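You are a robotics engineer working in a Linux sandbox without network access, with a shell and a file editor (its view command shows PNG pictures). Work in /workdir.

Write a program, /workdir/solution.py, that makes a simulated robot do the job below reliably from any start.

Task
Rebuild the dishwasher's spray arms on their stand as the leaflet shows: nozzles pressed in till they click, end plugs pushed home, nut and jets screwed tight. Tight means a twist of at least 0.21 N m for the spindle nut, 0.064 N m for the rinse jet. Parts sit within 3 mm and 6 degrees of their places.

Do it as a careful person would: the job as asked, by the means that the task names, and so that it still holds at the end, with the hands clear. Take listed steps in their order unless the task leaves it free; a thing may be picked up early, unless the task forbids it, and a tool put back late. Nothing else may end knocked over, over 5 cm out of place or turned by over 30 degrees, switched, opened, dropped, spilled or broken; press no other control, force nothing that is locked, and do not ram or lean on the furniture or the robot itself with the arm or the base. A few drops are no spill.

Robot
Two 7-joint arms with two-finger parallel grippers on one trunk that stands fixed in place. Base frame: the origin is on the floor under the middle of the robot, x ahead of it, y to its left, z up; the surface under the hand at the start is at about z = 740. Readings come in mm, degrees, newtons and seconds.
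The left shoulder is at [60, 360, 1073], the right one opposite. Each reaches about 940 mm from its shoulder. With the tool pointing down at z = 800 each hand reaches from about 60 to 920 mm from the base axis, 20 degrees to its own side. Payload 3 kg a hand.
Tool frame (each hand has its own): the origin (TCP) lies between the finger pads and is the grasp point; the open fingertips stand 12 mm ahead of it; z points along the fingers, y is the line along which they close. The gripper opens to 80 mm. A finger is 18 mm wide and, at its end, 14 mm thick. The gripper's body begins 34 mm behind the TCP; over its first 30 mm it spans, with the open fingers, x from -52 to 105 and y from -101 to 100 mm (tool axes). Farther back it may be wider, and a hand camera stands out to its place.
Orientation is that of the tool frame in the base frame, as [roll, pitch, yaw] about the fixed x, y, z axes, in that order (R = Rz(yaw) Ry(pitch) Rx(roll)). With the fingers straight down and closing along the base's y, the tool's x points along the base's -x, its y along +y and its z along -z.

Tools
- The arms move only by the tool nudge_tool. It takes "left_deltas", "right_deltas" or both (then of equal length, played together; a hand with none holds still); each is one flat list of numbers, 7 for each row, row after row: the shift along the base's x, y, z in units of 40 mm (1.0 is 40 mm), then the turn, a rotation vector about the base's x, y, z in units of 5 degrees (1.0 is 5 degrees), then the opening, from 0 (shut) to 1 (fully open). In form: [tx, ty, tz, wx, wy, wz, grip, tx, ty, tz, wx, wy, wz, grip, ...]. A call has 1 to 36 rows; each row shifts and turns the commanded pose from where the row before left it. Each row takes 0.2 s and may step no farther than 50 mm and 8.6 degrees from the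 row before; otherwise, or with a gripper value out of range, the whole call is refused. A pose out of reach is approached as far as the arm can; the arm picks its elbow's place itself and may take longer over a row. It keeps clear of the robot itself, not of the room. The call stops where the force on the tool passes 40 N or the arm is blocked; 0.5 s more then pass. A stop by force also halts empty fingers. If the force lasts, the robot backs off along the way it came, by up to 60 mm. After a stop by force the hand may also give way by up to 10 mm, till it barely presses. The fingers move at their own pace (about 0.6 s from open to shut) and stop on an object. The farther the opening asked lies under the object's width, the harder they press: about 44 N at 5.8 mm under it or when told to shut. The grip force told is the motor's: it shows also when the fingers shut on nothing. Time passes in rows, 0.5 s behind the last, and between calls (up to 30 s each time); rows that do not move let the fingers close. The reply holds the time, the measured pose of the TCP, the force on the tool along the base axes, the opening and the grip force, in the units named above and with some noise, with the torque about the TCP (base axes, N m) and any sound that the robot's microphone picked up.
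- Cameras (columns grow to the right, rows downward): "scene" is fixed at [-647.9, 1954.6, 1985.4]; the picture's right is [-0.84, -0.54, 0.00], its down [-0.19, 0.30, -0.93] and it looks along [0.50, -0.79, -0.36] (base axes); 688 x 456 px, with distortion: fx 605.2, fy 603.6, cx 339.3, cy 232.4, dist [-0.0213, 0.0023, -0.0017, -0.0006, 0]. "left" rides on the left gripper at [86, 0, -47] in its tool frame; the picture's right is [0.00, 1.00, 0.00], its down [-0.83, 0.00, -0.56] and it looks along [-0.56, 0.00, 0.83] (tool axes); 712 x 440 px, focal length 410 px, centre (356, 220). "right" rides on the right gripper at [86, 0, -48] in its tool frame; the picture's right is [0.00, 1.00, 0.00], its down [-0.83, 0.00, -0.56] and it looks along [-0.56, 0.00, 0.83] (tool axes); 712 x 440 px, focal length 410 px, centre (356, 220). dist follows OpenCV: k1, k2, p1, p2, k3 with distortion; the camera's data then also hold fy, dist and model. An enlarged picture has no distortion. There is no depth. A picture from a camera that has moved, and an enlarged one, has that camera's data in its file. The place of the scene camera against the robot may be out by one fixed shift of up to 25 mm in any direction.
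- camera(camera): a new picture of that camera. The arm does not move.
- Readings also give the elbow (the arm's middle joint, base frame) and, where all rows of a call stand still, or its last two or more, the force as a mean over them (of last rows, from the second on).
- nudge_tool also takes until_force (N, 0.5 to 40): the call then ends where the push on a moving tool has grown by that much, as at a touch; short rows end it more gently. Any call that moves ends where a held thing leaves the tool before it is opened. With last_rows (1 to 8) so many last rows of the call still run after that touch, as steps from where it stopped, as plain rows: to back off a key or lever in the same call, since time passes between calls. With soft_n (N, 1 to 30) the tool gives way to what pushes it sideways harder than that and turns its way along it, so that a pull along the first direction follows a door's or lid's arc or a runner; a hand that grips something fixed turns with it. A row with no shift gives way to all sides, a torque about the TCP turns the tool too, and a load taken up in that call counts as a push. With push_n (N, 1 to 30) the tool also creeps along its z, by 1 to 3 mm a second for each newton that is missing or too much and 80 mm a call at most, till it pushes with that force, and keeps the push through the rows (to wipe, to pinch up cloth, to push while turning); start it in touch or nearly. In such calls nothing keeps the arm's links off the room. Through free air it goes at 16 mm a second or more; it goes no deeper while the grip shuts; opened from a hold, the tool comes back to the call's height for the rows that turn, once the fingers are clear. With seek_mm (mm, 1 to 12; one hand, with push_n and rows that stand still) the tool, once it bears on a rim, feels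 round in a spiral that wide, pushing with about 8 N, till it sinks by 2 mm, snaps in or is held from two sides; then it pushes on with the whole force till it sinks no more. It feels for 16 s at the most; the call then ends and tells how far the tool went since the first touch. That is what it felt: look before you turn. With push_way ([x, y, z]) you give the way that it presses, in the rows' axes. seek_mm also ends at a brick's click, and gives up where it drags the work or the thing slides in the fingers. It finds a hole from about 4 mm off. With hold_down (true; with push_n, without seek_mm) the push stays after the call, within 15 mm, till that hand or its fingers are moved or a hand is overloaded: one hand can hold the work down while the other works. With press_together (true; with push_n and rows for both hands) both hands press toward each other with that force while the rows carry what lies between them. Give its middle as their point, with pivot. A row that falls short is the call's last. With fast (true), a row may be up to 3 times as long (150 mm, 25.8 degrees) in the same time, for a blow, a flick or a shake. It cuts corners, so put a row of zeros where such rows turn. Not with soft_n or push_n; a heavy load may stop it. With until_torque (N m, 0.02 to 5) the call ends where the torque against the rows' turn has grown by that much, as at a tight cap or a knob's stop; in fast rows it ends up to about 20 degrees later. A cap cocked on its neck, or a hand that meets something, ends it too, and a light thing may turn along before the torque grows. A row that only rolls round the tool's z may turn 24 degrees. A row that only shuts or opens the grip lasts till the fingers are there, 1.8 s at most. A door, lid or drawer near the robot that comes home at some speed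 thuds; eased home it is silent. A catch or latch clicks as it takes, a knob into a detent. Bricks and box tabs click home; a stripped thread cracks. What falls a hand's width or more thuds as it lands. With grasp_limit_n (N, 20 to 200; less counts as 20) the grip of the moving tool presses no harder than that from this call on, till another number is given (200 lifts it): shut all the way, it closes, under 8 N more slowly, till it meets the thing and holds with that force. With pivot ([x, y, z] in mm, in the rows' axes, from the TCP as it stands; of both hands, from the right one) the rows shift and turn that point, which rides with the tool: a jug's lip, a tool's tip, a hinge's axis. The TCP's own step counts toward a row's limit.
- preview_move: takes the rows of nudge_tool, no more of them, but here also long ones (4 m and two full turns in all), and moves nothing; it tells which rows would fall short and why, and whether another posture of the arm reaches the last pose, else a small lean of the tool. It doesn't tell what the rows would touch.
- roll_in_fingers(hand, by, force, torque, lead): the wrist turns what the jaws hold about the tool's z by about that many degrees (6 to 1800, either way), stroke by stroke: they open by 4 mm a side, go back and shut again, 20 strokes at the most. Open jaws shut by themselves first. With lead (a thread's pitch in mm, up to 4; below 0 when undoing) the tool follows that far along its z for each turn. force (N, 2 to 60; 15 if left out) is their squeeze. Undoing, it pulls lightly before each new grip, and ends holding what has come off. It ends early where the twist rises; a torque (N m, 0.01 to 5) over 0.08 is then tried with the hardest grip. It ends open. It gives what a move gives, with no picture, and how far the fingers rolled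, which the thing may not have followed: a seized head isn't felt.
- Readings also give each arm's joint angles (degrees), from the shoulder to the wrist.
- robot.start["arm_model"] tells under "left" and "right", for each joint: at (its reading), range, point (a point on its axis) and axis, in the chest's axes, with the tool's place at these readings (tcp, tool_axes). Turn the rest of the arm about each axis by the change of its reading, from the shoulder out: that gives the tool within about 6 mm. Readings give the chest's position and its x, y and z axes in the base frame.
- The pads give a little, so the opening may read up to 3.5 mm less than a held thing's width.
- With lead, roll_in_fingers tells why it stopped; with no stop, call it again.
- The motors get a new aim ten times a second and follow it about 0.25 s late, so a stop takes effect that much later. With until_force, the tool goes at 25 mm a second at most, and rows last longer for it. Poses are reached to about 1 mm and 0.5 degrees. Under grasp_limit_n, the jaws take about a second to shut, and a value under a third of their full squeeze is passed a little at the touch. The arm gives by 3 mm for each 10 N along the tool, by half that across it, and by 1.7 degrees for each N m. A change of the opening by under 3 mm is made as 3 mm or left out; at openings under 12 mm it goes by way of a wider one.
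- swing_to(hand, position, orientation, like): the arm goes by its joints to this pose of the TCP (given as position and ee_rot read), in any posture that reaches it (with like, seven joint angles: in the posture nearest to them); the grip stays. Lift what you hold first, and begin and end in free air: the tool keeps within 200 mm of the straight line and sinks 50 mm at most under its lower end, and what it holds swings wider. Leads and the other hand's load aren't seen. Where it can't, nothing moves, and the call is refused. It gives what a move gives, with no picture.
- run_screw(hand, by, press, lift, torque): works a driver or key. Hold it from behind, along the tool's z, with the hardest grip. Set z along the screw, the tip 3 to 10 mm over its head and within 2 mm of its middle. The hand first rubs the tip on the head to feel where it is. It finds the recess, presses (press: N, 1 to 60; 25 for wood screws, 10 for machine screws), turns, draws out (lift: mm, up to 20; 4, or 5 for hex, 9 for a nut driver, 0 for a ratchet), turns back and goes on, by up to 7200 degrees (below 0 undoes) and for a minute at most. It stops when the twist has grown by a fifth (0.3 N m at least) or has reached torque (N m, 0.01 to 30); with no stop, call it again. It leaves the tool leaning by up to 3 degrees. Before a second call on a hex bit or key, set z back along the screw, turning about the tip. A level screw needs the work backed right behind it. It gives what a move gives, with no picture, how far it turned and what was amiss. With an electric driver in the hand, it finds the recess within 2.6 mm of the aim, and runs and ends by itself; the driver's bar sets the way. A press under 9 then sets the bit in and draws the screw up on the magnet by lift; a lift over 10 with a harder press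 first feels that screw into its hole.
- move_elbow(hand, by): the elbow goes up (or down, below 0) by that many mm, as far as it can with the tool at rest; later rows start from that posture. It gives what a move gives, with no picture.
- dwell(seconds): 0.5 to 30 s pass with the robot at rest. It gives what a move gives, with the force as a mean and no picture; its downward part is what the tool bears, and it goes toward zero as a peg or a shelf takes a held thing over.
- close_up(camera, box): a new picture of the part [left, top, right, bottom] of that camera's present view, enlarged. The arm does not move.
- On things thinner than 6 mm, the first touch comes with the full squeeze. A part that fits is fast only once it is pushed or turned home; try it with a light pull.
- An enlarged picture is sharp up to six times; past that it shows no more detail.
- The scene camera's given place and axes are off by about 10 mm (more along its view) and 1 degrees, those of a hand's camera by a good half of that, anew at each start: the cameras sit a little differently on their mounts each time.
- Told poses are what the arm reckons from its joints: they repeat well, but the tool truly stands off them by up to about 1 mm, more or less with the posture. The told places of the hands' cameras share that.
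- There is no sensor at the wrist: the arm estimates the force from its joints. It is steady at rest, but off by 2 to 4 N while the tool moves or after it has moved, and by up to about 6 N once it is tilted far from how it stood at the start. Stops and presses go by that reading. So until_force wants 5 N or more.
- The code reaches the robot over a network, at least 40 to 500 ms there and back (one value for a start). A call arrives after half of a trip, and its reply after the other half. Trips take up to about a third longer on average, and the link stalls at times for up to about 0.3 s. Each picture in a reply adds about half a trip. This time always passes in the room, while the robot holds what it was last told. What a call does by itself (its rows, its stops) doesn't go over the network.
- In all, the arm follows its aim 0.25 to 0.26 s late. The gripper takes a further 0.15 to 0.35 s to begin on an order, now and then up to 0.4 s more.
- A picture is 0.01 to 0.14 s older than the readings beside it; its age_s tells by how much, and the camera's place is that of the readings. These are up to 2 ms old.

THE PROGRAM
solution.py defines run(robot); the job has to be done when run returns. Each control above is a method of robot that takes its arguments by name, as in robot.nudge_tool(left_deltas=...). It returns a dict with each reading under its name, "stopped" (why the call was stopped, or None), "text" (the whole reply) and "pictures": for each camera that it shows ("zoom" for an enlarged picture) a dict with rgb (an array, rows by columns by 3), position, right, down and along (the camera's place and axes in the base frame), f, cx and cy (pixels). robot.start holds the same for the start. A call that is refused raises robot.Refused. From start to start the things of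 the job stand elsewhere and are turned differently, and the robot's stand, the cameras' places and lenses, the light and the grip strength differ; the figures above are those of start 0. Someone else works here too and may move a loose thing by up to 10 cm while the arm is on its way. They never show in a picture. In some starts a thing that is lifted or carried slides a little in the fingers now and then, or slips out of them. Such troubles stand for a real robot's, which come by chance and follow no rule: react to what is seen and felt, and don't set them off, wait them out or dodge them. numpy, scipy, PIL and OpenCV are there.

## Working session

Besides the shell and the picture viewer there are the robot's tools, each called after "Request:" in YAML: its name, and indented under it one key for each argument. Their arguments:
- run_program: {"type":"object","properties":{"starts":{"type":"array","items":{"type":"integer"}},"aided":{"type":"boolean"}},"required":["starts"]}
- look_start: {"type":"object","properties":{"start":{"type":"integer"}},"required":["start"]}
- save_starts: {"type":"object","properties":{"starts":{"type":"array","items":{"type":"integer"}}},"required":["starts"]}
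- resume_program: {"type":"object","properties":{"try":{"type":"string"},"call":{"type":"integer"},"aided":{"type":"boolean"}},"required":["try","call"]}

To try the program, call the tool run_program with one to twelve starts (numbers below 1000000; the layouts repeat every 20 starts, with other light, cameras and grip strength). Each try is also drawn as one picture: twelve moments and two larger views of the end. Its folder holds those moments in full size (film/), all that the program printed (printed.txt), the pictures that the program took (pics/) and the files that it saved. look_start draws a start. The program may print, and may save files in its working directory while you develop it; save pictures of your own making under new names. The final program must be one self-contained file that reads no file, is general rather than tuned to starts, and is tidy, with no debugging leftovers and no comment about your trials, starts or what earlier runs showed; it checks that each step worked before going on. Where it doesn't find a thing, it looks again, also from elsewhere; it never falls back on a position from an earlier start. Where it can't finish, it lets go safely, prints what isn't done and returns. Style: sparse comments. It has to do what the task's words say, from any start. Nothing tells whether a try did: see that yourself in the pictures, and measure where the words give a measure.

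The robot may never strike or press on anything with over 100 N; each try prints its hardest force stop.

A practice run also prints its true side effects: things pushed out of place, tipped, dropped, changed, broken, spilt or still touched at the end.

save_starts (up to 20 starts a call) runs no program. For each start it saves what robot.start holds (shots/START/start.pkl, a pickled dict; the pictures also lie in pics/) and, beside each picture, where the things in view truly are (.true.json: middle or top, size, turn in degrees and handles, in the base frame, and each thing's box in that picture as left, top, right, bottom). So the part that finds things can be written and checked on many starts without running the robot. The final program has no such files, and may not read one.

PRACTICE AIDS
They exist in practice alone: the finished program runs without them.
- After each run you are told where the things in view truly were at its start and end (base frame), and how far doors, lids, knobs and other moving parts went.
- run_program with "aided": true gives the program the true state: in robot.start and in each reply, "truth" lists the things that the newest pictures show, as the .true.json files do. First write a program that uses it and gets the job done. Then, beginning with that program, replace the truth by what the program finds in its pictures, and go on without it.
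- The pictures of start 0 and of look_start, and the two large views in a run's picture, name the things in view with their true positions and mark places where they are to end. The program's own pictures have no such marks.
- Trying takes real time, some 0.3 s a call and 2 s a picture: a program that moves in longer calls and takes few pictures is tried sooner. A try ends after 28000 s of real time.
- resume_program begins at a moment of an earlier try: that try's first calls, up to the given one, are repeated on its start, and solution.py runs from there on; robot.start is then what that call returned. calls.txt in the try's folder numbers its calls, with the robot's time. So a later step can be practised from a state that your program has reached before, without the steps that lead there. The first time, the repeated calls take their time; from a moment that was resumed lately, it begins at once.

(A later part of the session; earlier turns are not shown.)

View /tmp/m.png

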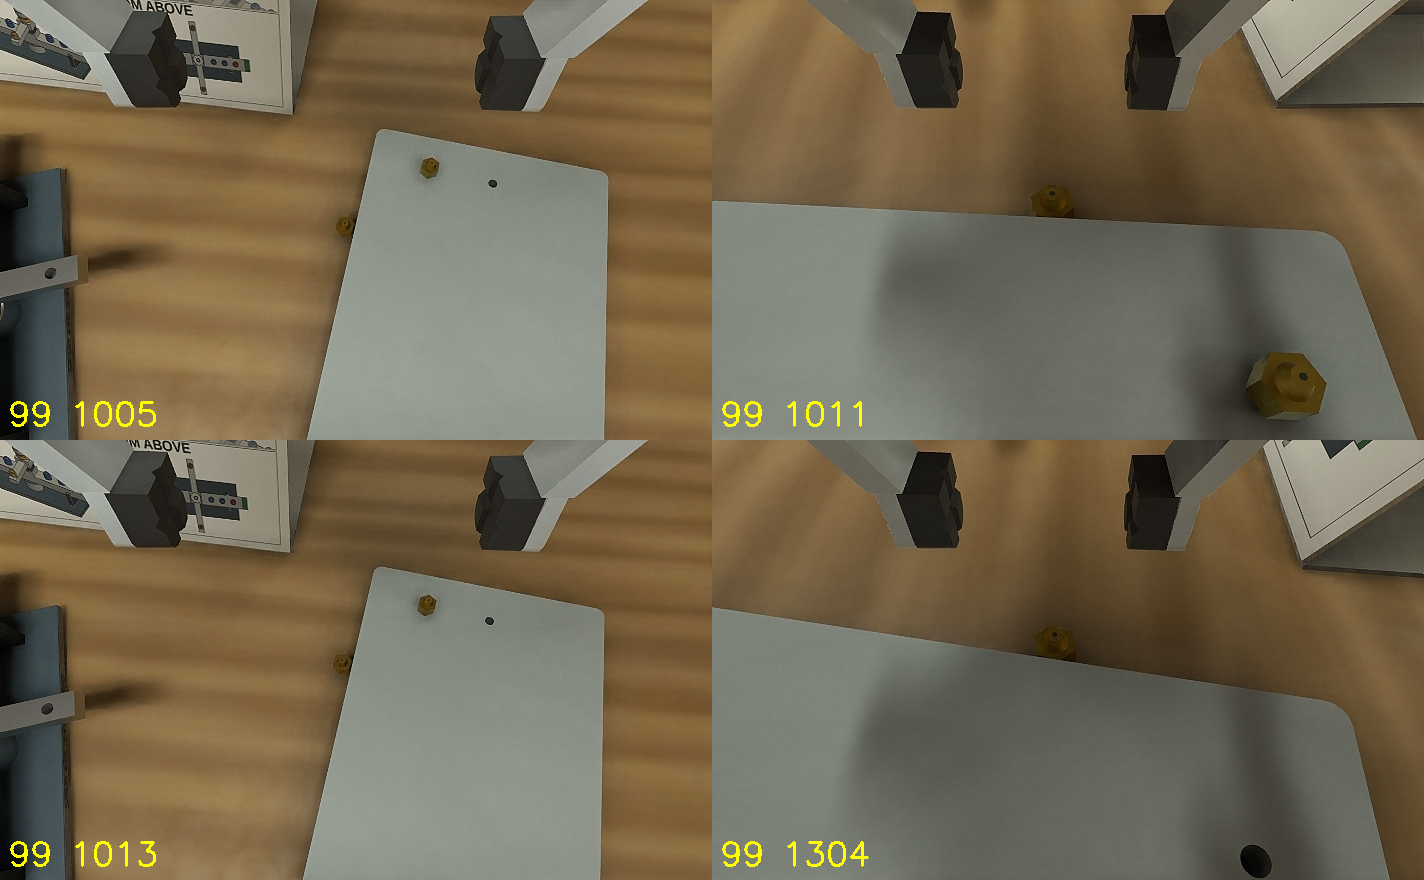

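```bash
cd /workdir; cat src/b_parts.py src/f_plan.py
```

```text
# ---------------------------------------------------------------- the things (mm)

TABLE = 740.0
BOARD_TOP = 20.0
PLATE_TOP = 10.0
BOSS_TOP = 30.0
WASH_TOP = 52.0
SPINDLE_TOP = 107.0
WASH_HOLES = {'blue': (-82, -48, 48, 82), 'red': (-116, 116)}
WASH_END = 145.0
RINSE_HOLES = (-92, 92)
MOUNT = Pose((85.8, 0, -47.5), ry(-34.23) @ rz(90))


def rectangle(x, y, z):
    return [(x / 2, y / 2, z), (-x / 2, y / 2, z), (-x / 2, -y / 2, z), (x / 2, -y / 2, z)]


def stand_shape():
    s = Shape().box((260, 110, PLATE_TOP), 0, fillet=1.5, edges='t')
    s.lathe([(19.75, PLATE_TOP), (19.75, BOSS_TOP - 1), (19.2, BOSS_TOP - 0.4)], faint=[2])
    s.lathe([(4.9, BOSS_TOP), (4.9, SPINDLE_TOP - 0.9), (4.2, SPINDLE_TOP - 0.2)], faint=[0, 1])
    for x in (-100, 100):
        s.box((9.8, 51.8, 23.5), PLATE_TOP, (x, 0), 0.6, 's')
        for k in (-1, 1):
            s.box((9.8, 4.6, 11.5), 33.5, (x, k * 23.6), 0.6, 't')
            s.line((x + k * 4.3, -17, 32.9), (x + k * 4.3, 17, 32.9), k * EX, EZ, 0.6)
    return s


def wash_shape():
    s = Shape().box((2 * WASH_END, 36, 18), 0).box((36, 36, 10), 18, edges='ts').loop(rectangle(20.6, 20.6, 28))
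    for x in WASH_HOLES['blue'] + WASH_HOLES['red']:
        s.ring(4.5, 18, (x, 0))
    for x in (-WASH_END, WASH_END):
        s.loop([(x, 15, 15), (x, -15, 15), (x, -15, 3), (x, 15, 3)])
    return s


def rinse_shape():
    s = Shape().box((220, 18, 12), 0).box((31.8, 31.8, 16), 0).ring(5.7, 16)
    for x in RINSE_HOLES:
        s.ring(4, 12, (x, 0))
    return s


def coupling_shape():
    s = Shape().box((19.7, 19.7, 10), 0, fillet=1, edges='sb').box((32, 32, 10), 10, fillet=1, edges='tb')
    return s.box((19.7, 19.7, 10), 20, fillet=1, edges='ts').ring(5.6, 0).ring(5.6, 30)


def leaflet_shape():
    """A tent card; its printed face looks along -x."""
    s = Shape()
    face = [vec(-96.5, -210, 0), vec(-96.5, 210, 0), vec(0, 210, 265), vec(0, -210, 265)]
    slopes = unit([(-265, 0, 96.5), (265, 0, 96.5)])
    rim = [a + (b - a) * t for a, b in zip(face, face[1:] + face[:1]) for t in np.linspace(0, 1, 20)]
    s._solid(np.r_[slopes, [EY, -EY, -EZ]], [slopes[0, 2] * 265] * 2 + [210, 210, 0], rim)
    return s.loop(face).line(face[0], face[1]).line(face[0], face[1])


def finger_shape(width):
    s = Shape()
    for k in (-1, 1):
        y = k * width / 2
        s.box((17.5, 14, 17.5), -5.5, (0, y + k * 7), edges='')
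        s.box((20, 17, 28.5), -34, (0, y + k * 16.5), edges='')
        s.line((8.75, y + k * 9, -3), (8.75, y + k * 9, 8))
        s.line((8.75, y + k * 13.8, -2), (8.75, y + k * 13.8, 8))
        s.line((8.75, y + k * 1.5, -5.5), (8.75, y + k * 7, -5.5))
        s.line((5.25, y + k * 1.5, 8.5), (5.25, y + k * 11, 8.5), EX, EZ, 3.5)
    return s


def skin(size, at, step):
    """Points on a block's faces."""
    points = np.stack(np.meshgrid(*[np.linspace(-s / 2, s / 2, 2 + int(s / step)) for s in size]), -1).reshape(-1, 3)
    return points[(np.abs(points) > vec(*size) / 2 - 0.01).any(1)] + at


def finger_points(width):
    rim = [(0, 12), (3, 12), (5.5, 12), (7.9, 11), (9, 8.5), (9, 5), (9, 1), (9, -5), (9.5, -12), (10, -20), (10.5, -28)]
    return np.array([(i * x, j * (width / 2 + y), z) for x, z in rim for i in (-1, 1) for j in (-1, 1)
                     for y in np.linspace(0, min(26, 18.5 - 0.375 * z), 5)])


def hand_points():
    wrist = [rz(a) @ vec(r, 0, z) for a in range(0, 360, 12) for r, z in
             ((48, -104), (60, -115), (70, -125), (70, -145), (70, -170), (70, -210), (70, -290))]
    return np.vstack([skin((37, 202, 26), (0, 0, -47), 7), skin((50, 204, 36), (0, 0, -86), 13),
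                      skin((22, 32, 36), (-41, 0, -63), 7), skin((20, 26, 36), (86, 0, -65), 7),
                      skin((12, 26, 24), (102, 0, -69), 7), skin((30, 12, 22), (64, 0, -80), 7),
                      skin((26, 12, 14), (36, 0, -85), 7), wrist])


STAND, BOARD, LEAFLET, HAND = stand_shape(), Shape().box((310, 220, 20), 0), leaflet_shape(), hand_points()
LEAFLET_FOOT = Shape().box((40, 420, 0.1), 0, (-76.5, 0), edges='').line((-96.5, -210, 0), (-96.5, 210, 0))
WASH_ARM, RINSE_ARM, COUPLING = wash_shape(), rinse_shape(), coupling_shape()
BUSH = Shape().lathe([(16, 0), (16, 3.9)]).lathe([(9.6, 3.9), (9.6, 16.5), (8.1, 18)]).ring(5.5, 0).ring(5.5, 18)
RING = Shape().lathe([(14, 0.2), (14, 7.6)]).ring(5.6, 0).ring(5.6, 7.8)
NUT = Shape().lathe([(11, 0), (11, 4)], faint=[1]).lathe([(15.7, 4), (15.7, 15.7)]).ring(5.3, 0).ring(5.3, 15.7)
NOZZLE = Shape().lathe([(2.8, -7), (4.2, -5.5), (4.2, 0)], faint=[1, 2]).lathe([(8.5, 0), (8.5, 11.1), (6, 14)]).ring(2.2, 14.2)
JET = Shape().lathe([(2.8, -6), (3.7, -5), (3.7, 0)], faint=[1, 2]).hexagon(14.7, 0, 11).lathe([(5, 11), (3, 16)])
PLUG = Shape().box((18, 36, 14), 0, fillet=1.6).box((11.4, 29.4, 17.2), 12.8, fillet=1.2, edges='ts')

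# The pitch of each thread, the twist that it is tightened with, and the least that will do.
THREADS = {NUT: (1.5, 0.27, 0.225), JET: (1.0, 0.11, 0.08)}

# Colours as log red/green, log blue/green and log brightness: their means, then their spreads.
WOOD = vec(0.275, -0.495, 4.85)
COLOURS = {name: (vec(*c[:3]), vec(*c[3:])) for name, c in dict(
    board=(0.0, -0.11, 5.0, 0.08, 0.1, 0.6), slate=(-0.08, -0.02, 4.4, 0.08, 0.09, 0.7),
    steel=(0.08, -0.14, 4.8, 0.13, 0.16, 0.9), white=(0.05, -0.15, 5.35, 0.12, 0.16, 0.45),
    paper=(0.08, -0.2, 5.1, 0.12, 0.14, 0.5), black=(0.05, -0.11, 3.9, 0.14, 0.16, 0.55),
    yellow=(0.3, -1.2, 4.5, 0.16, 0.35, 0.7), brass=(0.3, -1.05, 4.1, 0.15, 0.25, 0.55),
    green=(-0.54, -0.5, 4.1, 0.28, 0.25, 0.9), blue=(-0.4, 0.45, 4.4, 0.28, 0.28, 0.9),
    red=(1.1, -0.22, 4.2, 0.42, 0.25, 0.9)).items()}


class Grip:
    """Where the pads may take a part: the closing axis, the width, and the patch (middle, half sizes) between them."""

    def __init__(self, axis, width, middle, half, cost=0.0):
        self.frame = Pose(middle, {'x': rz(90), 'y': np.eye(3), 'z': rx(90)}[axis] if isinstance(axis, str) else axis)
        self.width, self.half, self.cost = width, half, cost


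def rough_grips(shape, slants, tilt=90):
    """Grips over the corners or ends of a lying part: good enough to get it out of a tight place."""
    grips = []
    for slant in slants:
        axes = ry(90 - tilt) @ rx(slant)
        across = (shape.cloud - shape.middle) @ axes[:, 1]
        grips.append(Grip(axes, round(np.ptp(across)), shape.middle + axes[:, 1] * (across.min() + across.max()) / 2, (2.5, 2.5), 3.0))
    return grips


class Kind:
    """A sort of thing. It looks alike in `order` turns about its z, and rests as in `rests` (the usual ways first)."""

    def __init__(self, name, shape, colour, order, rests=(np.eye(3),), grips=(), stem=0.0, lays=()):
        self.name, self.shape, self.colour, self.order, self.grips, self.stem = name, shape, colour, order, grips, stem
        self.rests = [self.resting(R) for R in rests]
        self.lays = [(self.resting(a), self.resting(b)) for a, b in [(rests[0], rests[0]), *lays]]
        if stem:
            self.rests.insert(0, Pose())
        self.turns = [rz(360 * k / order) for k in range(order)]
        body = max(shape.hulls, key=lambda h: np.ptp(h, axis=0).prod())
        self.core = np.vstack([body.mean(0) + s * (body - body.mean(0)) for s in (0.5, 0.75)])

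    def resting(self, R):
        return Pose((0, 0, -(self.shape.cloud @ R[2]).min()), R)

    def rockings(self, pose, reach=20):
        """The pose, and the other ways of resting that differ from it by a tilt within that reach."""
        ups = [max((rest.R[2] @ spin for spin in self.turns), key=lambda up: up @ pose.R[2]) for rest in self.rests]
        tilted = [self.resting(pose.R @ swing(up, pose.R[2])) for up in ups if 9 < angle(up, pose.R[2]) < reach]
        return [pose] + [t.shifted(pose.p - self.resting(pose.R).p) for t in tilted]


UPRIGHT, ON_SIDE, UPSIDE_DOWN = np.eye(3), ry(90), rx(180)
NOZZLE_GRIPS = [Grip('y', 17, (0, 0, 5.5), (0, 5.5)), Grip('z', 21.2, (0, 0, 3.6), (2.5, 2.5)), *rough_grips(NOZZLE, (22.5, 45, 67.5))]
KINDS = dict(
    stand=Kind('stand', STAND, 'slate', 2),
    board=Kind('board', BOARD, 'board', 2),
    leaflet=Kind('leaflet', LEAFLET, 'paper', 1),
    bush=Kind('bearing bush', BUSH, 'white', 24, [UPRIGHT, ry(117), UPSIDE_DOWN],
              [Grip('y', 19.2, (0, 0, 10.2), (0, 6.3)), Grip('y', 32, (0, 0, 2), (0, 2)), *rough_grips(BUSH, (45, 90), 117)],
              lays=[(ry(48), UPRIGHT), (ry(125), ry(117))]),
    wash=Kind('wash arm', WASH_ARM, 'steel', 2, [UPRIGHT, rx(90)],
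              [Grip('y', 36, (x, 0, 9), (9, 8), 4.0 * (x > 50)) for x in (0, 33, 70)] + [Grip('z', 18, (30, 0, 9), (9, 16))]),
    blue=Kind('blue nozzle', NOZZLE, 'blue', 24, [ON_SIDE, UPSIDE_DOWN, ry(53)], NOZZLE_GRIPS, stem=7),
    red=Kind('red nozzle', NOZZLE, 'red', 24, [ON_SIDE, UPSIDE_DOWN, ry(53)], NOZZLE_GRIPS, stem=7),
    plug=Kind('end plug', PLUG, 'green', 2, [UPRIGHT, ON_SIDE, ry(103), rx(90)],
              [Grip('y', 36, (0, 0, 7), (7.5, 5.5)), Grip('x', 18, (0, 0, 7), (16, 5.5)), *rough_grips(PLUG, (-45, 45, 90), 96.5)],
              lays=[(ry(60), ON_SIDE)]),
    coupling=Kind('square coupling', COUPLING, 'black', 4, [UPRIGHT, ON_SIDE, ry(59)],
                  [Grip('y', 19.7, (0, 0, 25), (9, 4.5)), Grip('y', 32, (0, 0, 15), (15, 4.5)),
                   *rough_grips(COUPLING, (90,)), *rough_grips(COUPLING, (90,), 59)]),
    rinse=Kind('rinse arm', RINSE_ARM, 'steel', 2, [UPRIGHT, rx(90), UPSIDE_DOWN],
               [Grip('y', 31.8, (0, 0, 8), (14, 7.5)), Grip('z', 16, (0, 0, 8), (14, 14))]),
    ring=Kind('thrust ring', RING, 'yellow', 24, [UPRIGHT, ON_SIDE], [Grip('y', 28, (0, 0, 4), (0, 3.8))]),
    nut=Kind('spindle nut', NUT, 'steel', 24, [UPRIGHT, ON_SIDE, UPSIDE_DOWN],
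             [Grip('y', 31.4, (0, 0, 10), (0, 5.7)), *rough_grips(NUT, (90,))], lays=[(ON_SIDE, ON_SIDE)]),
    jet=Kind('rinse jet', JET, 'brass', 6, [ON_SIDE, ry(54)],
             [Grip('x', 14.7, (0, 0, 5.5), (4, 5.5)), Grip('y', 17, (0, 0, 5.5), (0, 5.5)), *rough_grips(JET, (45, 90))], stem=6))
# ---------------------------------------------------------------- choosing grasps

PAD = 3.25
GAP, TIGHT = 3.0, 1.5
PITCH_STEP, YAW_STEP, STEEPEST = 7.5, 15, 52.5


def on_axis(p, R):
    """Whether a grasp lets the wrist turn the part about its own axis."""
    return (np.abs(p[..., :2]).max(-1) < 0.5) & (R[..., 2, 2] < -0.999)


class Grasps:
    """Tool poses in a part's frame, with their widths and a cost for how poorly they hold."""

    def __init__(self, kind):
        p, R, width, cost = [], [], [], []
        for grip in kind.grips:
            u, v = (a.ravel() for a in np.meshgrid(*[np.linspace(-h, h, 13 if h else 1) for h in grip.half]))
            for tilt, flip in itertools.product(np.arange(0, 360, PITCH_STEP), (0, 180)):
                axes = ry(tilt) @ rz(flip)
                for side, back in itertools.product((0, -2.5, 2.5, -5, 5), np.arange(0, 10.6, 1.3)):
                    patch = (np.c_[u, 0 * u, v] @ axes)[:, ::2] + (side, back)
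                    patch = patch[(np.abs(patch).max(1) < 8.2) & (np.abs(patch).sum(1) < 14)]
                    extent = norm(np.ptp(patch, axis=0)) if len(patch) else 0
                    if extent >= min(5.0, 1.6 * max(grip.half)):
                        tool = grip.frame @ Pose(axes @ vec(-side, 0, -back - PAD), axes)
                        p.append(tool.p), R.append(tool.R), width.append(grip.width)
                        cost.append(0.2 * max(0, 13 - extent) + 0.05 * norm(patch.mean(0)) + 0.03 * abs(side)
                                    + 0.02 * norm(grip.frame.p - kind.shape.middle) + grip.cost)
        self.p, self.R, self.width, self.cost = map(np.array, (p, R, width, cost))
        self.turns = np.array(kind.turns)
        if kind.shape in THREADS:
            self.cost += 5 * ~on_axis(self.p, self.R)

    def from_above(self, pose):
        """For each turn of the part and each grasp, whether the jaws close level and point down."""
        up = pose.R[2] @ self.turns
        return (np.abs(up @ self.R[:, :, 1].T) < 0.125) & (up @ self.R[:, :, 2].T < -np.cos(np.radians(STEEPEST + 1)))


class Plan:
    """Which arm takes a thing how, and where the thing goes with that grasp."""

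    def __init__(self, cost, arm=None, grasp=None, width=None, start=None, goal=None):
        self.cost, self.arm, self.grasp, self.width = cost, arm, grasp, width
        self.start, self.goal, self.gap = start, goal, GAP
        self.seat = self.lands = None


def yaw_and_pitch(R):
    yaw = np.arctan2(-R[..., 0, 1], R[..., 1, 1])
    return np.degrees(yaw), np.degrees(np.arctan2(-R[..., 0, 2] * np.cos(yaw) - R[..., 1, 2] * np.sin(yaw), -R[..., 2, 2]))


def placed(points, p, R):
    return np.einsum('nij,kj->nki', R.astype(np.float32), points.astype(np.float32), optimize=True) + p[:, None].astype(np.float32)


class Planner:
    def __init__(self, arms, site):
        self.arms, self.site, self.tables, self.sets, self.failures = arms, site, {}, {}, []

    def grasps(self, kind):
        if kind not in self.sets:
            self.sets[kind] = Grasps(kind)
        return self.sets[kind]

    def strain(self, arm, point, R):
        """A cost for each of the tool axes R at a point: how near the arm comes to its limits, and how it has fared there."""
        key = arm.side, *np.round(point / 12)
        pitches = np.arange(-STEEPEST, STEEPEST + 1, PITCH_STEP)
        if key not in self.tables:
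            stances = [stance(y, p) for y in range(0, 360, YAW_STEP) for p in pitches]
            room = arm.solve([Pose(point - 8 * S[:, 2] + 6 * EZ, S) for S in stances])[1].reshape(-1, len(pitches))
            self.tables[key] = np.where(room < 4, np.inf, 0.08 * np.maximum(0, 22 - room) + 0.002 * np.maximum(0, 60 - room))
        yaw, pitch = yaw_and_pitch(R)
        cost = self.tables[key][np.round(yaw / YAW_STEP).astype(int) % (360 // YAW_STEP),
                                np.clip(np.round((pitch + STEEPEST) / PITCH_STEP).astype(int), 0, len(pitches) - 1)]
        for which, where, (bad_yaw, bad_pitch), penalty in self.failures:
            if which is arm and norm(where - point) < 15:
                off = np.maximum(np.abs(wrap(yaw - bad_yaw)) / YAW_STEP, np.abs(pitch - bad_pitch) / PITCH_STEP)
                cost = cost + np.where(off < 0.6, penalty, 0) + 1.5 * (off < 1.6)
        return cost

    def shun(self, arm, point, R, cost):
        """Notes a stance that didn't work, so that another is tried next."""
        self.failures.append((arm, point, yaw_and_pitch(R), cost))

    @staticmethod
    def crowding(terrain, p, R, width, gaps):
        """A cost for how near the hand comes to things, infinite where it would touch."""
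        cost = np.zeros(len(p))
        tests = [(None, gap, int(gap != TIGHT), 1.0, np.inf) for gap in gaps] + [(HAND[::9], 0, 3, 2.0, np.inf), (HAND, 0, 3, 2.0, np.inf)]
        tests += [(None, gaps[-1], 2, 2.0, 0.5), (HAND, 0, 6, 5.0, 1.0), (HAND[::2], 0, 11, 9.0, 0.5)]
        for points, gap, margin, above, penalty in tests:
            for w in np.unique(width):
                cloud, todo = finger_points(w + 2 * gap) if points is None else points, (width == w) & (cost < np.inf)
                for k in np.array_split(np.flatnonzero(todo), 1 + todo.sum() * len(cloud) // 1000000):
                    cost[k[terrain.headroom(placed(cloud, p[k], R[k]), margin) < above]] += penalty
        return cost

    def options(self, kind, poses, terrain, gaps, allowed=True, staying=False):
        """For each arm and grasp, the least cost of holding a thing in all the poses, and in which of its turns."""
        g = self.grasps(kind)
        turns, upright = g.turns, g.from_above(poses[0])
        s, k = np.nonzero(upright & allowed)
        R, point = poses[0].R @ turns[s] @ g.R[k], poses[0](kind.shape.middle)
        reach = {}
        for arm in self.arms:
            strain = np.max([self.strain(arm, pose(kind.shape.middle), R) for pose in poses], 0)
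            away = np.abs(wrap(yaw_and_pitch(R)[0] - yaw_and_pitch(arm.pose.R)[0]))
            reach[arm] = strain + (0.004 if staying else 0.001) * away + 0.001 * max(0, -arm.sign * point[1])
        cost = np.where(np.min(list(reach.values()), 0) < np.inf, (yaw_and_pitch(R)[1] / 35) ** 2, np.inf)
        for pose in poses:
            ok = cost < np.inf
            p = pose(np.einsum('nij,nj->ni', turns[s[ok]], g.p[k[ok]]))
            cost[ok] += self.crowding(terrain, p, R[ok], g.width[k[ok]], gaps)
        best = {}
        for arm in self.arms:
            table = np.full(upright.shape, np.inf)
            table[s, k] = cost + reach[arm]
            best[arm] = table.min(0), table.argmin(0)
        return best

    def pair(self, thing, picks, places, goal):
        g, plans = self.grasps(thing.kind), []
        for arm in self.arms:
            cost = g.cost + picks[arm][0] + places[arm][0]
            k = cost.argmin()
            start, end = (Pose(R=thing.kind.turns[o[arm][1][k]]) for o in (picks, places))
            plans.append(Plan(cost[k], arm, Pose(g.p[k], g.R[k]), g.width[k], thing.pose @ start, goal @ end))
        return min(plans, key=lambda plan: plan.cost)

    def room(self, thing, seat):
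        """How many grasps on a part leave the hand room to finish it at its seat."""
        g = self.grasps(thing.kind)
        useful = on_axis(g.p, g.R) if thing.shape in THREADS else True
        ends = self.options(thing.kind, seat.stations(), self.site.terrain(but=thing), [0, GAP], useful)
        return sum(int(np.sum(cost + g.cost < 10)) for cost, _ in ends.values())

    def takes(self, thing):
        """How many grasps can be taken on a part where it lies."""
        picks = self.options(thing.kind, [thing.pose], self.site.terrain(), [TIGHT])
        return sum(int(np.sum(cost < 10)) for cost, _ in picks.values())

    def poke(self, arm, point):
        """The best upright pose with the shut fingertips just over a point."""
        R = np.array([stance(yaw) for yaw in range(0, 360, YAW_STEP)])
        p = np.tile(point + 14.5 * EZ, (len(R), 1))
        away = np.abs(wrap(yaw_and_pitch(R)[0] - yaw_and_pitch(arm.pose.R)[0]))
        crowding = self.crowding(self.site.terrain(), p, R, np.zeros(len(R)), [0])
        k = np.argmin(self.strain(arm, point, R) + 0.004 * away + np.minimum(crowding, 20))
        return Pose(p[k], R[k])

    def spots(self, terrain, thing, count):
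        """Free level places, the roomiest first. The bench is only known to go as far as the large things on it."""
        corner = vec(300, -520)
        xy = np.moveaxis(np.mgrid[corner[0]:780:5, corner[1]:520:5], 0, -1)
        large = np.vstack([pose(shape.cloud)[:, :2] for shape, pose in self.site.bodies() if shape in (BOARD, STAND)])
        bench = np.zeros(xy.shape[:2], np.uint8)
        cv2.fillConvexPoly(bench, cv2.convexHull(np.round((large - corner)[:, ::-1] / 5).astype(np.int32)), 1)
        height, score = terrain.height(xy, 3), np.zeros(xy.shape[:2])
        for floor in FLOORS[:2]:
            level = cv2.distanceTransform(bench & terrain.level_with(xy, floor), cv2.DIST_L2, 3) * 5
            free = cv2.distanceTransform((height < floor + 1.5).astype(np.uint8), cv2.DIST_L2, 3) * 5
            score += (level > thing.shape.radius + 14) * (200 + np.minimum(free, 110) + np.minimum(level, 45))
        score -= 0.1 * np.linalg.norm(xy - thing.middle[:2], axis=-1) + 0.1 * np.abs(xy[..., 1])
        found = []
        while len(found) < count and score.max() > 0:
            i, j = np.unravel_index(score.argmax(), score.shape)
            found.append(vec(*xy[i, j], height[i, j]))
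            cv2.circle(score, (int(j), int(i)), 22, 0, -1)
        return found

    def plan(self, thing, seats):
        """The best way to bring a thing to one of the seats, or else to lay it down so that there is one."""
        kind, clear = thing.kind, self.site.terrain(but=thing)
        sunk = -clear.headroom(thing.pose(thing.shape.cloud), 0)
        if 0 < sunk < 2 and not thing.host:
            thing.place(thing.pose.shifted(sunk * EZ))
        full = self.site.terrain()
        for gap in (GAP, TIGHT):
            picks = self.options(kind, [thing.pose], full, [gap], staying=True)
            takes = np.min([cost for cost, _ in picks.values()], 0) < np.inf
            plans = []
            for seat, lenient in itertools.product(seats, (False, True) if kind.shape in (NOZZLE, PLUG) else (False,)):
                plan = self.pair(thing, picks, self.options(kind, seat.stations(lenient), clear, [0, GAP], takes), seat.pose)
                plan.seat, plan.cost = seat, plan.cost + 1.5 * lenient
                plans.append(plan)
            best = min(plans, key=lambda plan: plan.cost)
            if best.cost > 12 and takes.any() and not thing.host:
                best = min(best, self.relay(thing, seats, picks, clear), key=lambda plan: plan.cost)
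            if best.cost < np.inf:
                roomy = full.headroom((best.start @ best.grasp)(finger_points(best.width + 14)), 2) > 1
                best.gap = 7.0 if roomy else gap
                return best
        raise Trouble(f'found no way to take the {thing.name}')

    def least(self, kind, tries, terrain, gaps):
        """For each arm and grasp, the least cost of holding a thing in one of the lists of poses."""
        options = [self.options(kind, poses, terrain, gaps) for poses in tries]
        return {arm: np.min([o[arm][0] for o in options], 0) for arm in self.arms}

    def relay(self, thing, seats, picks, clear):
        kind, plans = thing.kind, []
        g, spots, as_it_is = self.grasps(kind), self.spots(clear, thing, 4), kind.resting(thing.pose.R)
        seated = self.least(kind, [seat.stations() for seat in seats[:2]], clear, [0, GAP])
        # A fallen part for the spindle may have to be laid down twice: to get at it, and then to stand it up.
        stood = {laid: self.least(kind, [[Pose(spot, rz(yaw)) @ laid] for spot in spots[:2] for yaw in range(0, 360, 60)], clear, [GAP])
                 for laid, rest in kind.lays if spots and seats[0].on_spindle and thing.pose.R[2, 2] < 0.9 < rest.R[2, 2]}
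        for laid, rest in kind.lays + [(as_it_is, as_it_is)]:
            further = list(stood.values()) * bool(rest.R[2, 2] < 0.9)
            ends = {arm: (np.min([seated[arm]] + [20 + s[arm] for s in further], 0), np.zeros(len(g.cost), int)) for arm in self.arms}
            fits = np.min([cost for cost, _ in ends.values()], 0) < np.inf
            if not fits.any() or any(plan.cost < (60 if laid is as_it_is else 22 * bool(further)) for plan in plans):
                break
            down = stood.get(laid) or dict.fromkeys(self.arms, np.where(g.from_above(laid).any(0), 0, np.inf))
            costs = g.cost + np.min([picks[arm][0] + down[arm] for arm in self.arms], 0)
            takes = costs <= min(np.sort(costs)[120], 99)
            period = 360 / kind.order if abs(laid.R[2, 2]) > 0.99 else 360
            tipped = abs(rest.R[2, 2] - thing.pose.R[2, 2]) > 0.3
            for spot, yaw in itertools.product(spots, np.arange(0, period, 30)) if takes.any() else ():
                # The last resort is to get the thing to a roomier place, and to plan anew from there.
                there, detour = Pose(spot, rz(yaw)), 70 + 0.05 * abs(spot[0] - 520) if norm(spot - thing.middle) > 60 else np.inf
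                first = self.pair(thing, picks, self.options(kind, [there @ laid], clear, [GAP], takes), there @ laid)
                if first.cost < np.inf:
                    then = self.pair(thing, self.options(kind, [there @ rest], clear, [GAP], fits), ends, Pose())
                    first.cost += 2 + min(then.cost, 60 if tipped else detour)
                    first.lands = there @ rest
                    plans.append(first)
        return min(plans, key=lambda plan: plan.cost, default=Plan(np.inf))


HOME = 2.2


class Seat:
    """Where a part belongs on its host, and how far before that it meets its hole or shaft."""

    def __init__(self, kind, host, at, lead, R=None):
        self.kind, self.host, self.at, self.lead = KINDS[kind], host, Pose(at, R), lead
        self.on_spindle = norm(self.at.p[:2]) < 1
        self.part, self.done, self.slack = None, False, HOME

    @property
    def pose(self):
        pose = self.host.pose @ self.at
        if self.on_spindle:
            pose.p[:2] = (self.host.host or self.host).pose.p[:2]
        return pose

    @property
    def way(self):
        return self.pose.R[:, 2] if self.kind.shape is PLUG else -EZ

    @property
    def mouth(self):
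        """The hole, or the spindle's top."""
        if self.on_spindle:
            return self.pose.p + self.lead * EZ
        return self.pose.p + self.way * 14 * (self.kind.shape is PLUG)

    @property
    def lean(self):
        return angle(self.part.pose.R[:, 2], self.pose.R[:, 2])

    def short(self, pose):
        """How far a part in that pose still has to go."""
        return float((self.pose.p - pose.p) @ self.way)

    def drooping(self, short):
        """How a plug hangs in its hole when it is that far short of home."""
        sag = np.cross(self.way, EZ) * 52 / (14.5 - short)
        return self.pose.shifted(-self.way * short - 0.3 * EZ).turned(turn(sag), self.mouth - 6 * EZ)

    def stations(self, lenient=True):
        """The poses in which the hand has to have room. A nozzle can be let go short of its seat, and pressed after."""
        befores = {PLUG: (2.5 * lenient - 1.5, self.lead + 3), NOZZLE: (3 * lenient,)}.get(self.kind.shape, (0,))
        return [self.pose.shifted(-self.way * before) for before in befores]
```

```bash
cd /workdir; grep -n "^\[6[123][0-9] " runs/045_start97/log.txt | cut -c1-260 | head -40; cat src/d_arm.py
```

```text
818:[610 1250s]   . nudge_tool {'right_deltas': 18} [427.9, -22.4, 903.3] [-180.0, -4.6, -111.1] F[0.1, -0.1, -0.7] T[-0.14, -0.39, -0.11] w80.0 g0.1 q[9, 10, 34, 134, -12, 42, -17] head pan, tilt: [-4.4, 49.4]
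819:[611 1250s] sight 611 stand [-0.11 -0.41  0.01  0.   -0.   -0.4 ] 0.67
820:[612 1250s] sight 612 wash arm [ 3.08 -0.08 -0.07 -0.    0.    0.29] 0.76
821:[613 1250s]    hyp [-0.43  0.12 -1.41 -0.91 -3.28  0.22] 0.65
822:[613 1250s]    hyp [-0.51  0.18 -1.46 -0.8  -2.95  0.55] 0.64
823:[613 1250s]    hyp [-3.15  1.22 -1.72 -1.42 -4.28 -0.06] 0.24
824:[613 1250s]    hyp [-4.61  1.8  -2.04 -1.7  -4.95 -0.07] 0.24
825:[613 1250s]    hyp [-6.19  2.38 -2.47 -1.98 -5.82  0.2 ] 0.23
826:[613 1250s]    hyp [-7.47  2.97 -3.1  -2.53 -7.02 -0.23] 0.2
827:[613 1250s]    hyp [-8.79  3.4  -4.14 -3.21 -8.88  0.32] 0.21
828:[613 1250s]    hyp [-11.09   4.26  -6.    -4.67 -12.59   0.2 ] 0.27
829:[613 1250s] inspect 613 end plug [-0.43  0.12 -1.41 -0.91 -3.28  0.22] 0.4 0.65
830:[613 1250s] plan end plug left 5.5 RELAY [611.3 251.3 760. ] [-98. -15.] [680.    65.   747.79] [60. 45.] [-2.19  0.   15.16] 36 7.0
831:[614 1262s]   . nudge_tool {'right_deltas': 2} [427.4, -22.8, 940.0] [180.0, -4.5, -111.2] F[0.6, -0.6, -1.5] T[-0.15, -0.16, -0.2] w80.0 g0.1 q[8, 5, 35, 133, -7, 47, -21] head pan, tilt: [-4.4, 49.4]
832:[615 1267s]   . nudge_tool {'right_deltas': 21} [330.1, -699.7, 1100.7] [180.0, -0.1, 150.1] F[0.0, -0.8, -1.2] T[-0.04, -0.03, -0.32] w80.0 g0.0 q[-39, -21, -11, 136, -4, 65, -18] head pan, tilt: [-4.4, 49.4]
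833:[616 1270s]   . swing_to {'hand': 'left', 'position': [620.0, 280.0, 1060.0], 'orientation': [180, 0, 180], 'like': [3.4312356518940663, 3.6848590216247024, 4.777913034471793, 115.66062936773208, -0.3109322185427749, 60.705815398995085, 8.319853640059762]}
834:[617 1270s]   . preview_move {'left_deltas': 17} every row is in reach
835:[618 1270s]   . preview_move {'left_deltas': 26} every row is in reach
836:[619 1276s]   . nudge_tool {'left_deltas': 18} [612.5, 252.8, 819.9] [-180.0, 15.0, 81.7] F[-2.5, 1.2, 0.0] T[-0.17, -0.24, 0.11] w66.0 g0.1 q[-17, 29, 25, 124, 6, 30, -98] head pan, tilt: [-4.4, 49.4]
837:[620 1276s] sight 620 end plug [-0.61  0.05 -0.11  0.    0.    0.28] 0.66
838:[621 1276s] sight 621 end plug [-0.06 -0.46 -0.27  0.    0.    0.22] 0.72
839:[622 1279s]   . nudge_tool {'left_deltas': 4} [611.0, 252.3, 798.7] [180.0, 15.0, 82.2] F[-1.0, -0.8, -1.7] T[0.09, -0.16, 0.05] w49.9 g0.1 q[-16, 32, 24, 124, 5, 27, -98] head pan, tilt: [-4.4, 49.4]
840:[623 1280s]   . nudge_tool {'left_deltas': 3} [610.9, 253.4, 799.0] [180.0, 15.0, 82.2] F[-1.1, -0.8, -1.8] T[0.08, -0.19, 0.03] w49.9 g0.0 q[-17, 32, 24, 124, 5, 28, -98] head pan, tilt: [-4.4, 49.4]
841:[624 1283s]   . nudge_tool {'left_deltas': 7, 'until_force': 9} [611.7, 253.7, 774.6] [180.0, 15.0, 82.2] F[-1.9, 0.3, 0.8] T[0.01, -0.25, 0.17] w49.9 g0.1 q[-16, 35, 23, 123, 4, 25, -98] head pan, tilt: [-4.4, 49.4]
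842:[625 1284s]   . nudge_tool {'left_deltas': 3} [611.5, 253.9, 774.6] [180.0, 15.0, 82.2] F[-1.9, 0.3, 0.7] T[0.0, -0.27, 0.17] w49.9 g0.0 q[-16, 35, 23, 123, 4, 25, -98] head pan, tilt: [-4.4, 49.4]
843:[626 1286s]   . nudge_tool {'left_deltas': 3} [610.4, 252.6, 774.7] [180.0, 15.0, 82.7] F[-1.9, -0.2, -0.6] T[0.04, -0.2, 0.16] w49.9 g0.0 q[-16, 35, 23, 123, 4, 25, -97] head pan, tilt: [-4.4, 49.4]
844:[627 1287s]   . nudge_tool {'left_deltas': 3} [610.5, 253.0, 774.8] [180.0, 15.0, 82.2] F[-1.0, -0.1, -0.8] T[-0.02, -0.12, 0.12] w49.9 g0.0 q[-16, 35, 23, 123, 4, 25, -98] head pan, tilt: [-4.4, 49.4]
845:[628 1289s]   . nudge_tool {'left_deltas': 2} [610.5, 253.0, 774.8] [180.0, 15.0, 82.2] F[-1.0, -0.1, -0.8] T[-0.02, -0.12, 0.11] w35.4 g25.0 q[-16, 35, 23, 123, 4, 25, -98] head pan, tilt: [-4.4, 49.4]
846:[628 1289s] grip end plug 35.4 36 [-0.42 -0.06  0.01  0.   -0.   -0.19]
847:[629 1290s]   . nudge_tool {'left_deltas': 3} [610.7, 253.3, 786.7] [180.0, 15.0, 82.2] F[-1.3, -0.4, -0.9] T[0.03, -0.13, 0.08] w35.4 g24.8 q[-16, 34, 24, 124, 4, 26, -98] head pan, tilt: [-4.4, 49.4]
848:[630 1299s]   . nudge_tool {'left_deltas': 36} [698.3, 94.1, 860.8] [-179.8, -45.2, -120.1] F[-1.2, 0.7, -0.8] T[-0.16, -0.11, 0.19] w35.4 g24.7 q[4, 50, 11, 79, 36, 71, 54] head pan, tilt: [-4.4, 49.4]
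849:[631 1300s]   . nudge_tool {'left_deltas': 5} [698.2, 93.9, 796.9] [-179.4, -44.7, -120.6] F[-0.9, 0.7, -1.7] T[-0.1, -0.06, 0.07] w35.4 g24.4 q[5, 56, 11, 77, 36, 67, 52] head pan, tilt: [-4.4, 49.4] stops so far: 1, the hardest at 40 N stopped in row 4 (
850:[631 1300s] TROUBLE the left arm did not get through (stopped in row 4 (left hand): the force on the tool passed its limit at 40 N (the readings are from after the stop); the commanded pose is now the measured one)
851:[632 1301s]   . nudge_tool {'left_deltas': 2} [698.2, 93.8, 797.3] [-179.3, -44.7, -120.6] F[-1.0, 0.5, -1.8] T[-0.1, -0.05, 0.07] w35.4 g25.0 q[5, 56, 11, 77, 36, 67, 52] head pan, tilt: [-4.4, 49.4] stops so far: 1, the hardest at 40 N
852:[633 1307s]   . nudge_tool {'left_deltas': 23} [698.2, 93.5, 980.9] [-179.3, -44.7, -120.6] F[-0.7, 0.9, -2.4] T[-0.11, 0.1, 0.06] w35.4 g24.6 q[3, 40, 12, 79, 36, 79, 61] head pan, tilt: [-4.4, 49.4] stops so far: 1, the hardest at 40 N
853:[634 1315s]   . nudge_tool {'left_deltas': 36} [611.4, 252.1, 834.1] [-180.0, 14.9, 82.2] F[-1.5, 0.2, 0.7] T[0.0, -0.1, 0.03] w35.4 g25.1 q[-10, 26, 18, 124, 14, 32, -102] head pan, tilt: [-4.4, 49.4] stops so far: 1, the hardest at 40 N
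854:[635 1316s]   . nudge_tool {'left_deltas': 3} [611.0, 252.2, 804.5] [-179.9, 14.9, 82.2] F[-1.3, 0.1, -1.8] T[0.09, -0.13, 0.1] w35.4 g24.6 q[-9, 30, 18, 124, 13, 29, -103] head pan, tilt: [-4.4, 49.4] stops so far: 1, the hardest at 40 N
855:[636 1318s]   . nudge_tool {'left_deltas': 3} [611.5, 252.6, 784.4] [-179.9, 14.9, 82.2] F[-0.9, 1.2, 0.9] T[-0.01, -0.14, 0.04] w35.4 g24.7 q[-9, 33, 18, 123, 13, 27, -103] head pan, tilt: [-4.4, 49.4] stops so far: 1, the hardest at 40 N
856:[637 1321s]   . nudge_tool {'left_deltas': 15, 'until_force': 5} [611.6, 252.5, 774.5] [-180.0, 14.9, 82.2] F[-2.3, -0.1, 1.0] T[0.07, -0.24, 0.05] w35.4 g24.8 q[-9, 34, 17, 123, 12, 26, -103] head pan, tilt: [-4.4, 49.4] stops so far: 1, the hardest at 40
857:[637 1321s] laid [ 0.68 -0.56 -0.29  0.1  -0.01 -0.19] [-2.3 -0.1  1. ]
# ---------------------------------------------------------------- the arms

SPAN = 790.0


class Trouble(Exception):
    """A step didn't go as planned."""


def stance(yaw, pitch=0.0):
    """Tool axes: fingers down, the camera behind; a positive pitch raises the camera."""
    return rz(yaw) @ ry(pitch) @ DOWN


def lean_and_yaw(R):
    lean = swing(-EZ, R[:, 2])
    return turn_of(lean), heading((lean.T @ R @ DOWN)[:, 0])


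def straight(a, b, step, step_angle=7.5):
    gap = a.gap(b)
    n = max(1, int(np.ceil(max(norm(gap[:3]) / step, norm(gap[3:]) / step_angle))))
    return [a.toward(b, (k + 1) / n) for k in range(n)]


class Arm:
    def __init__(self, robot, side):
        self.robot, self.side, self.sign = robot, side, 1 if side == 'left' else -1
        model, chest = robot.start['arm_model'][side], vec(*robot.start['chest position'])
        self.rest, self.limits = vec(*model['at']), np.array(model['range'], float)
        self.pivots, self.axes = np.array(model['point']) + chest, unit(model['axis'])
        self.opening, self.mount, self.cast = 80.0, MOUNT, None
        self.load, self.came_from, self.clicked = None, None, False
        self.home = Pose((330, self.sign * 700, 1100), stance(self.sign * 30))
        self.note(robot.start)
        self.rest_pose = self.aim = self.pose
        self.wrist = self.pose.inv()(self.pivots[5]) * EZ

    def note(self, reply):
        self.clicked |= bool(re.search(r'heard:.*(snap|click)', reply.get('text', '')))
        angles = reply[self.side + '_ee_rot']
        self.pose = Pose(reply[self.side + '_position'], Rotation.from_euler('xyz', angles, degrees=True).as_matrix())
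        self.width = reply[self.side + '_width']
        self.force = vec(*reply[self.side + '_wrist_force'])
        self.joints = vec(*reply[self.side + '_joint angles'])
        return reply

    @property
    def parked(self):
        return norm(self.pose.p - self.home.p) < 10

    def bearing(self, p):
        return heading(p - self.pivots[0])

    def sideways(self, pose):
        """The yaw, from the arm's bearing, of a look along the pose's y axis."""
        return wrap(heading(pose.R[:, 1]) - self.bearing(pose.p), 180)

    def solve(self, poses):
        """Joint angles for the poses, and the room that is left to the limits (degrees; below 0: out of reach)."""
        goal_p, goal_R = np.array([t.p for t in poses]), np.array([t.R for t in poses])
        q = np.tile(self.rest, (len(poses), 1))
        swivel = np.array([self.bearing(p) for p in goal_p]) - self.bearing(self.rest_pose.p)
        yaws = np.array([lean_and_yaw(R)[1] for R in goal_R]) - lean_and_yaw(self.rest_pose.R)[1]
        q[:, 0] += swivel * np.sign(self.axes[0, 2])
        q[:, 6] += (yaws - swivel) * np.sign(self.axes[6, 2])
        middle = self.limits[6].mean()
        for _ in range(30):
            R, p, axes, pivots = np.tile(np.eye(3), (len(q), 1, 1)), np.zeros((len(q), 3)), [], []
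            for axis, pivot, dq in zip(self.axes, self.pivots, (q - self.rest).T):
                axes.append(R @ axis)
                pivots.append(R @ pivot + p)
                R = R @ turn(np.outer(dq, axis))
                p = pivots[-1] - R @ pivot
            p, R = R @ self.rest_pose.p + p, R @ self.rest_pose.R
            miss = np.c_[(goal_p - p) / 300, np.radians(turn_of(goal_R @ R.transpose(0, 2, 1)))]
            J = np.stack([np.c_[np.cross(a, p - c) / 300, a] for a, c in zip(axes, pivots)], 2)
            dq = np.degrees(np.einsum('nij,ni->nj', J, np.linalg.solve(
                J @ J.transpose(0, 2, 1) + 0.002 * np.eye(6), miss[..., None])[..., 0]))
            q += dq / np.maximum(1, np.abs(dq).max(1, keepdims=True) / 15)
        q[:, 6] = middle + wrap(q[:, 6] - middle)
        room = np.minimum(q - self.limits[:, 0], self.limits[:, 1] - q).min(1)
        # Keep away from a stretched elbow, from a wrist that would flip, and from the other hand's resting place.
        room = np.min([room, q[:, 3] - 33, 84 - np.abs(q[:, 4]), q[:, 5] * np.cos(np.radians(q[:, 4])) + 1], 0)
        apart = np.linalg.norm(goal_p[:, :2] - self.home.p[:2] * (1, -1), axis=1) > 340
        return q, np.where(apart & (np.linalg.norm(miss, axis=1) < 0.004), room, -99)

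    def drawn_in(self, pose):
        """A high pose, brought nearer to the shoulder if the arm would be stretched."""
        out = pose(self.wrist) - self.pivots[0]
        excess = norm(out[:2]) - np.sqrt(SPAN ** 2 - out[2] ** 2)
        return pose.shifted(-unit(out * (1, 1, 0)) * max(0, min(excess, 0.5 * (pose.p[2] - 900))))

    def glide(self, a, b, step=40.0):
        """Poses from a to b. The tool passes through upright, and turns the way round that the last joint allows."""
        (lean_a, yaw_a), (lean_b, yaw_b) = lean_and_yaw(a.R), lean_and_yaw(b.R)
        q = self.solve([a, b])[0]
        last = self.joints[6] if norm(a.gap(self.pose)[3:]) < 5 and norm(a.p[:2] - self.pose.p[:2]) < 60 else q[0, 6]
        needed = (q[1, 6] - last) * np.sign(self.axes[6, 2]) + self.bearing(b.p) - self.bearing(a.p)
        spin = needed + wrap(yaw_b - yaw_a - needed)
        middle = (lean_a + lean_b) / 2 * (norm(lean_a - lean_b) < 25)
        tilt = 2 * max(norm(lean_a - middle), norm(lean_b - middle))
        n = 2 * int(np.ceil(max(norm(b.p - a.p) / step, (abs(spin) + 0.6 * tilt) / 7.5, np.hypot(spin, tilt) / 7, 1) / 2))
        return [Pose(a.p + t * (b.p - a.p), turn(middle + abs(2 * t - 1) * ((lean_a, lean_b)[int(t > 0.5)] - middle)) @ stance(yaw_a + t * spin))
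                for t in (np.arange(n) + 1) / n]

    def rows(self, poses):
        gaps = [a.gap(b) for a, b in zip([self.aim] + poses, poses)]
        return [float(x) for g in gaps for x in (*g[:3] / 40, *g[3:] / 5, self.opening / 80)]

    def can(self, poses):
        reply = self.robot.preview_move(**{self.side + '_deltas': self.rows(poses)})
        return self.side + ' hand would fall short' not in reply

    def play(self, poses, **options):
        """Runs through the poses, one for each row. Gives the reason if it was stopped."""
        for k in range(0, len(poses), 36):
            part = poses[k:k + 36]
            stopped = self.note(self.robot.nudge_tool(**{self.side + '_deltas': self.rows(part)}, **options))['stopped']
            if not stopped and k + 36 < len(poses) and norm(part[-1].gap(self.pose)) > 10:
                stopped = 'out of reach'
            self.aim = self.pose if stopped else part[-1]
            if stopped:
                return stopped

    def fly(self, poses, settle=2):
        """A move through free air; the aim is kept in step with where the tool gets to."""
        stopped = self.play(poses + poses[-1:] * settle)
        gap = self.aim.gap(self.pose)
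        astray = max(norm(gap[:3]) / 2, norm(gap[3:]))
        self.aim = self.aim.toward(self.pose, 1.0 if astray > 1 else 0.4)
        if stopped or astray > 5:
            raise Trouble(f'the {self.side} arm did not get through ({stopped or "out of reach"})')

    def move(self, goal, step=30.0, within=np.inf):
        self.fly(straight(self.aim, goal, step))
        self.close_in(goal, within)

    def close_in(self, goal, within):
        for _ in range(3):
            gap = self.pose.gap(goal)
            if max(norm(gap[:3]), norm(gap[3:])) < within:
                break
            self.fly([self.aim.nudged(gap)])

    def press(self, shift, force, step):
        """Moves straight by that shift, or till a touch. Gives whether it touched."""
        return bool(self.play(straight(self.aim, self.aim.shifted(shift), step), until_force=force))

    def feel(self, way):
        """Feels round for the hole that the held part has missed."""
        self.play([self.aim] * 4, push_n=9, push_way=[float(x) for x in way], seek_mm=3)
        self.aim = self.pose
        self.back_off(-1.5 * way)

    def ease(self):
        """Stops pushing."""
        self.play([self.pose] * 2)

    def back_off(self, shift):
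        self.play(straight(self.aim, self.pose.shifted(shift), 8))
        self.aim = self.pose

    def twist(self, by, torque, lead):
        """Turns the part between the fingers on its thread. Gives the twist that was reached, if one ended it."""
        text = self.note(self.robot.roll_in_fingers(hand=self.side, by=by, force=15, torque=torque, lead=lead))['text']
        self.aim, self.opening = self.pose, self.width
        slipped = re.search(r'at about ([\d.]+) N m', text)
        return torque if 'rose to the torque' in text else float(slipped[1]) if slipped else 0.0

    @property
    def contorted(self):
        return np.abs(self.joints - self.solve([self.pose])[0][0])[:6].max() > 65 or self.joints[5] < 2

    def unwind(self):
        """Swings a high arm into its usual posture. Straight moves from its rest may end with the elbow on the wrong side."""
        goal = Pose((620, self.sign * 280, 1060), stance(0))
        usual = self.solve([goal])[0][0]
        try:
            self.note(self.robot.swing_to(hand=self.side, position=goal.p.tolist(), orientation=[180, 0, 180], like=usual.tolist()))
        except self.robot.Refused:
            log('REFUSED swing')
            self.lift_elbow()
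        self.aim = self.pose

    def lift_elbow(self):
        self.note(self.robot.move_elbow(hand=self.side, by=300))
        self.aim = self.pose

    def set_jaws(self, opening, **options):
        self.opening = float(np.clip(opening, 0, 80))
        self.play([self.aim] * 2, **options)

    def check_hold(self):
        if self.width < 6:
            raise Trouble(f'the {self.load[0].name} slipped out')

    def outline(self, load=None):
        """Points on the hand and on what it holds, in the tool's frame."""
        load = load or self.load
        return np.vstack([HAND[::3], finger_points(max(self.width, self.opening))] + ([load[1](load[0].shape.cloud)] if load else []))

    def blockers(self, tool):
        return [(finger_shape(self.width), tool)] + ([(self.load[0].shape, tool @ self.load[1])] if self.load else [])

    def would_see(self, tool, points, bodies):
        """The share of the points that the camera would show with the tool in that pose."""
        return Sight(tool @ self.mount, self.blockers(tool)).shows(points, bodies).mean()

    def look(self, points=None):
        """A picture from the hand's camera; with points, an enlarged one of them."""
        camera, box = self.pose @ self.mount, None
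        if points is not None:
            q = camera.inv()(points)
            uv = np.clip(vec(356, 220) + 410 * q[:, :2] / np.maximum(q[:, 2:], 10), 0, (712, 440))
            half = vec(356, 220) * np.clip(np.max((np.ptp(uv, axis=0) + 12) / (712, 440)), 1 / 6, 1)
            middle = np.clip((uv.min(0) + uv.max(0)) / 2, half, (712, 440) - half)
            box = [int(x) for x in (*middle - half, *middle + half)] if half[0] < 320 else None
        if box:
            picture = self.robot.close_up(camera=self.side, box=box)['pictures']['zoom']
        else:
            picture = self.robot.camera(camera=self.side)['pictures'][self.side]
        axes = Rotation.from_matrix(np.column_stack([picture[k] for k in ('right', 'down', 'along')])).as_matrix()
        tool = Pose(self.pose.p, axes @ MOUNT.R.T)
        return View(picture, tool, self.mount, self.blockers(tool), self.cast)
```

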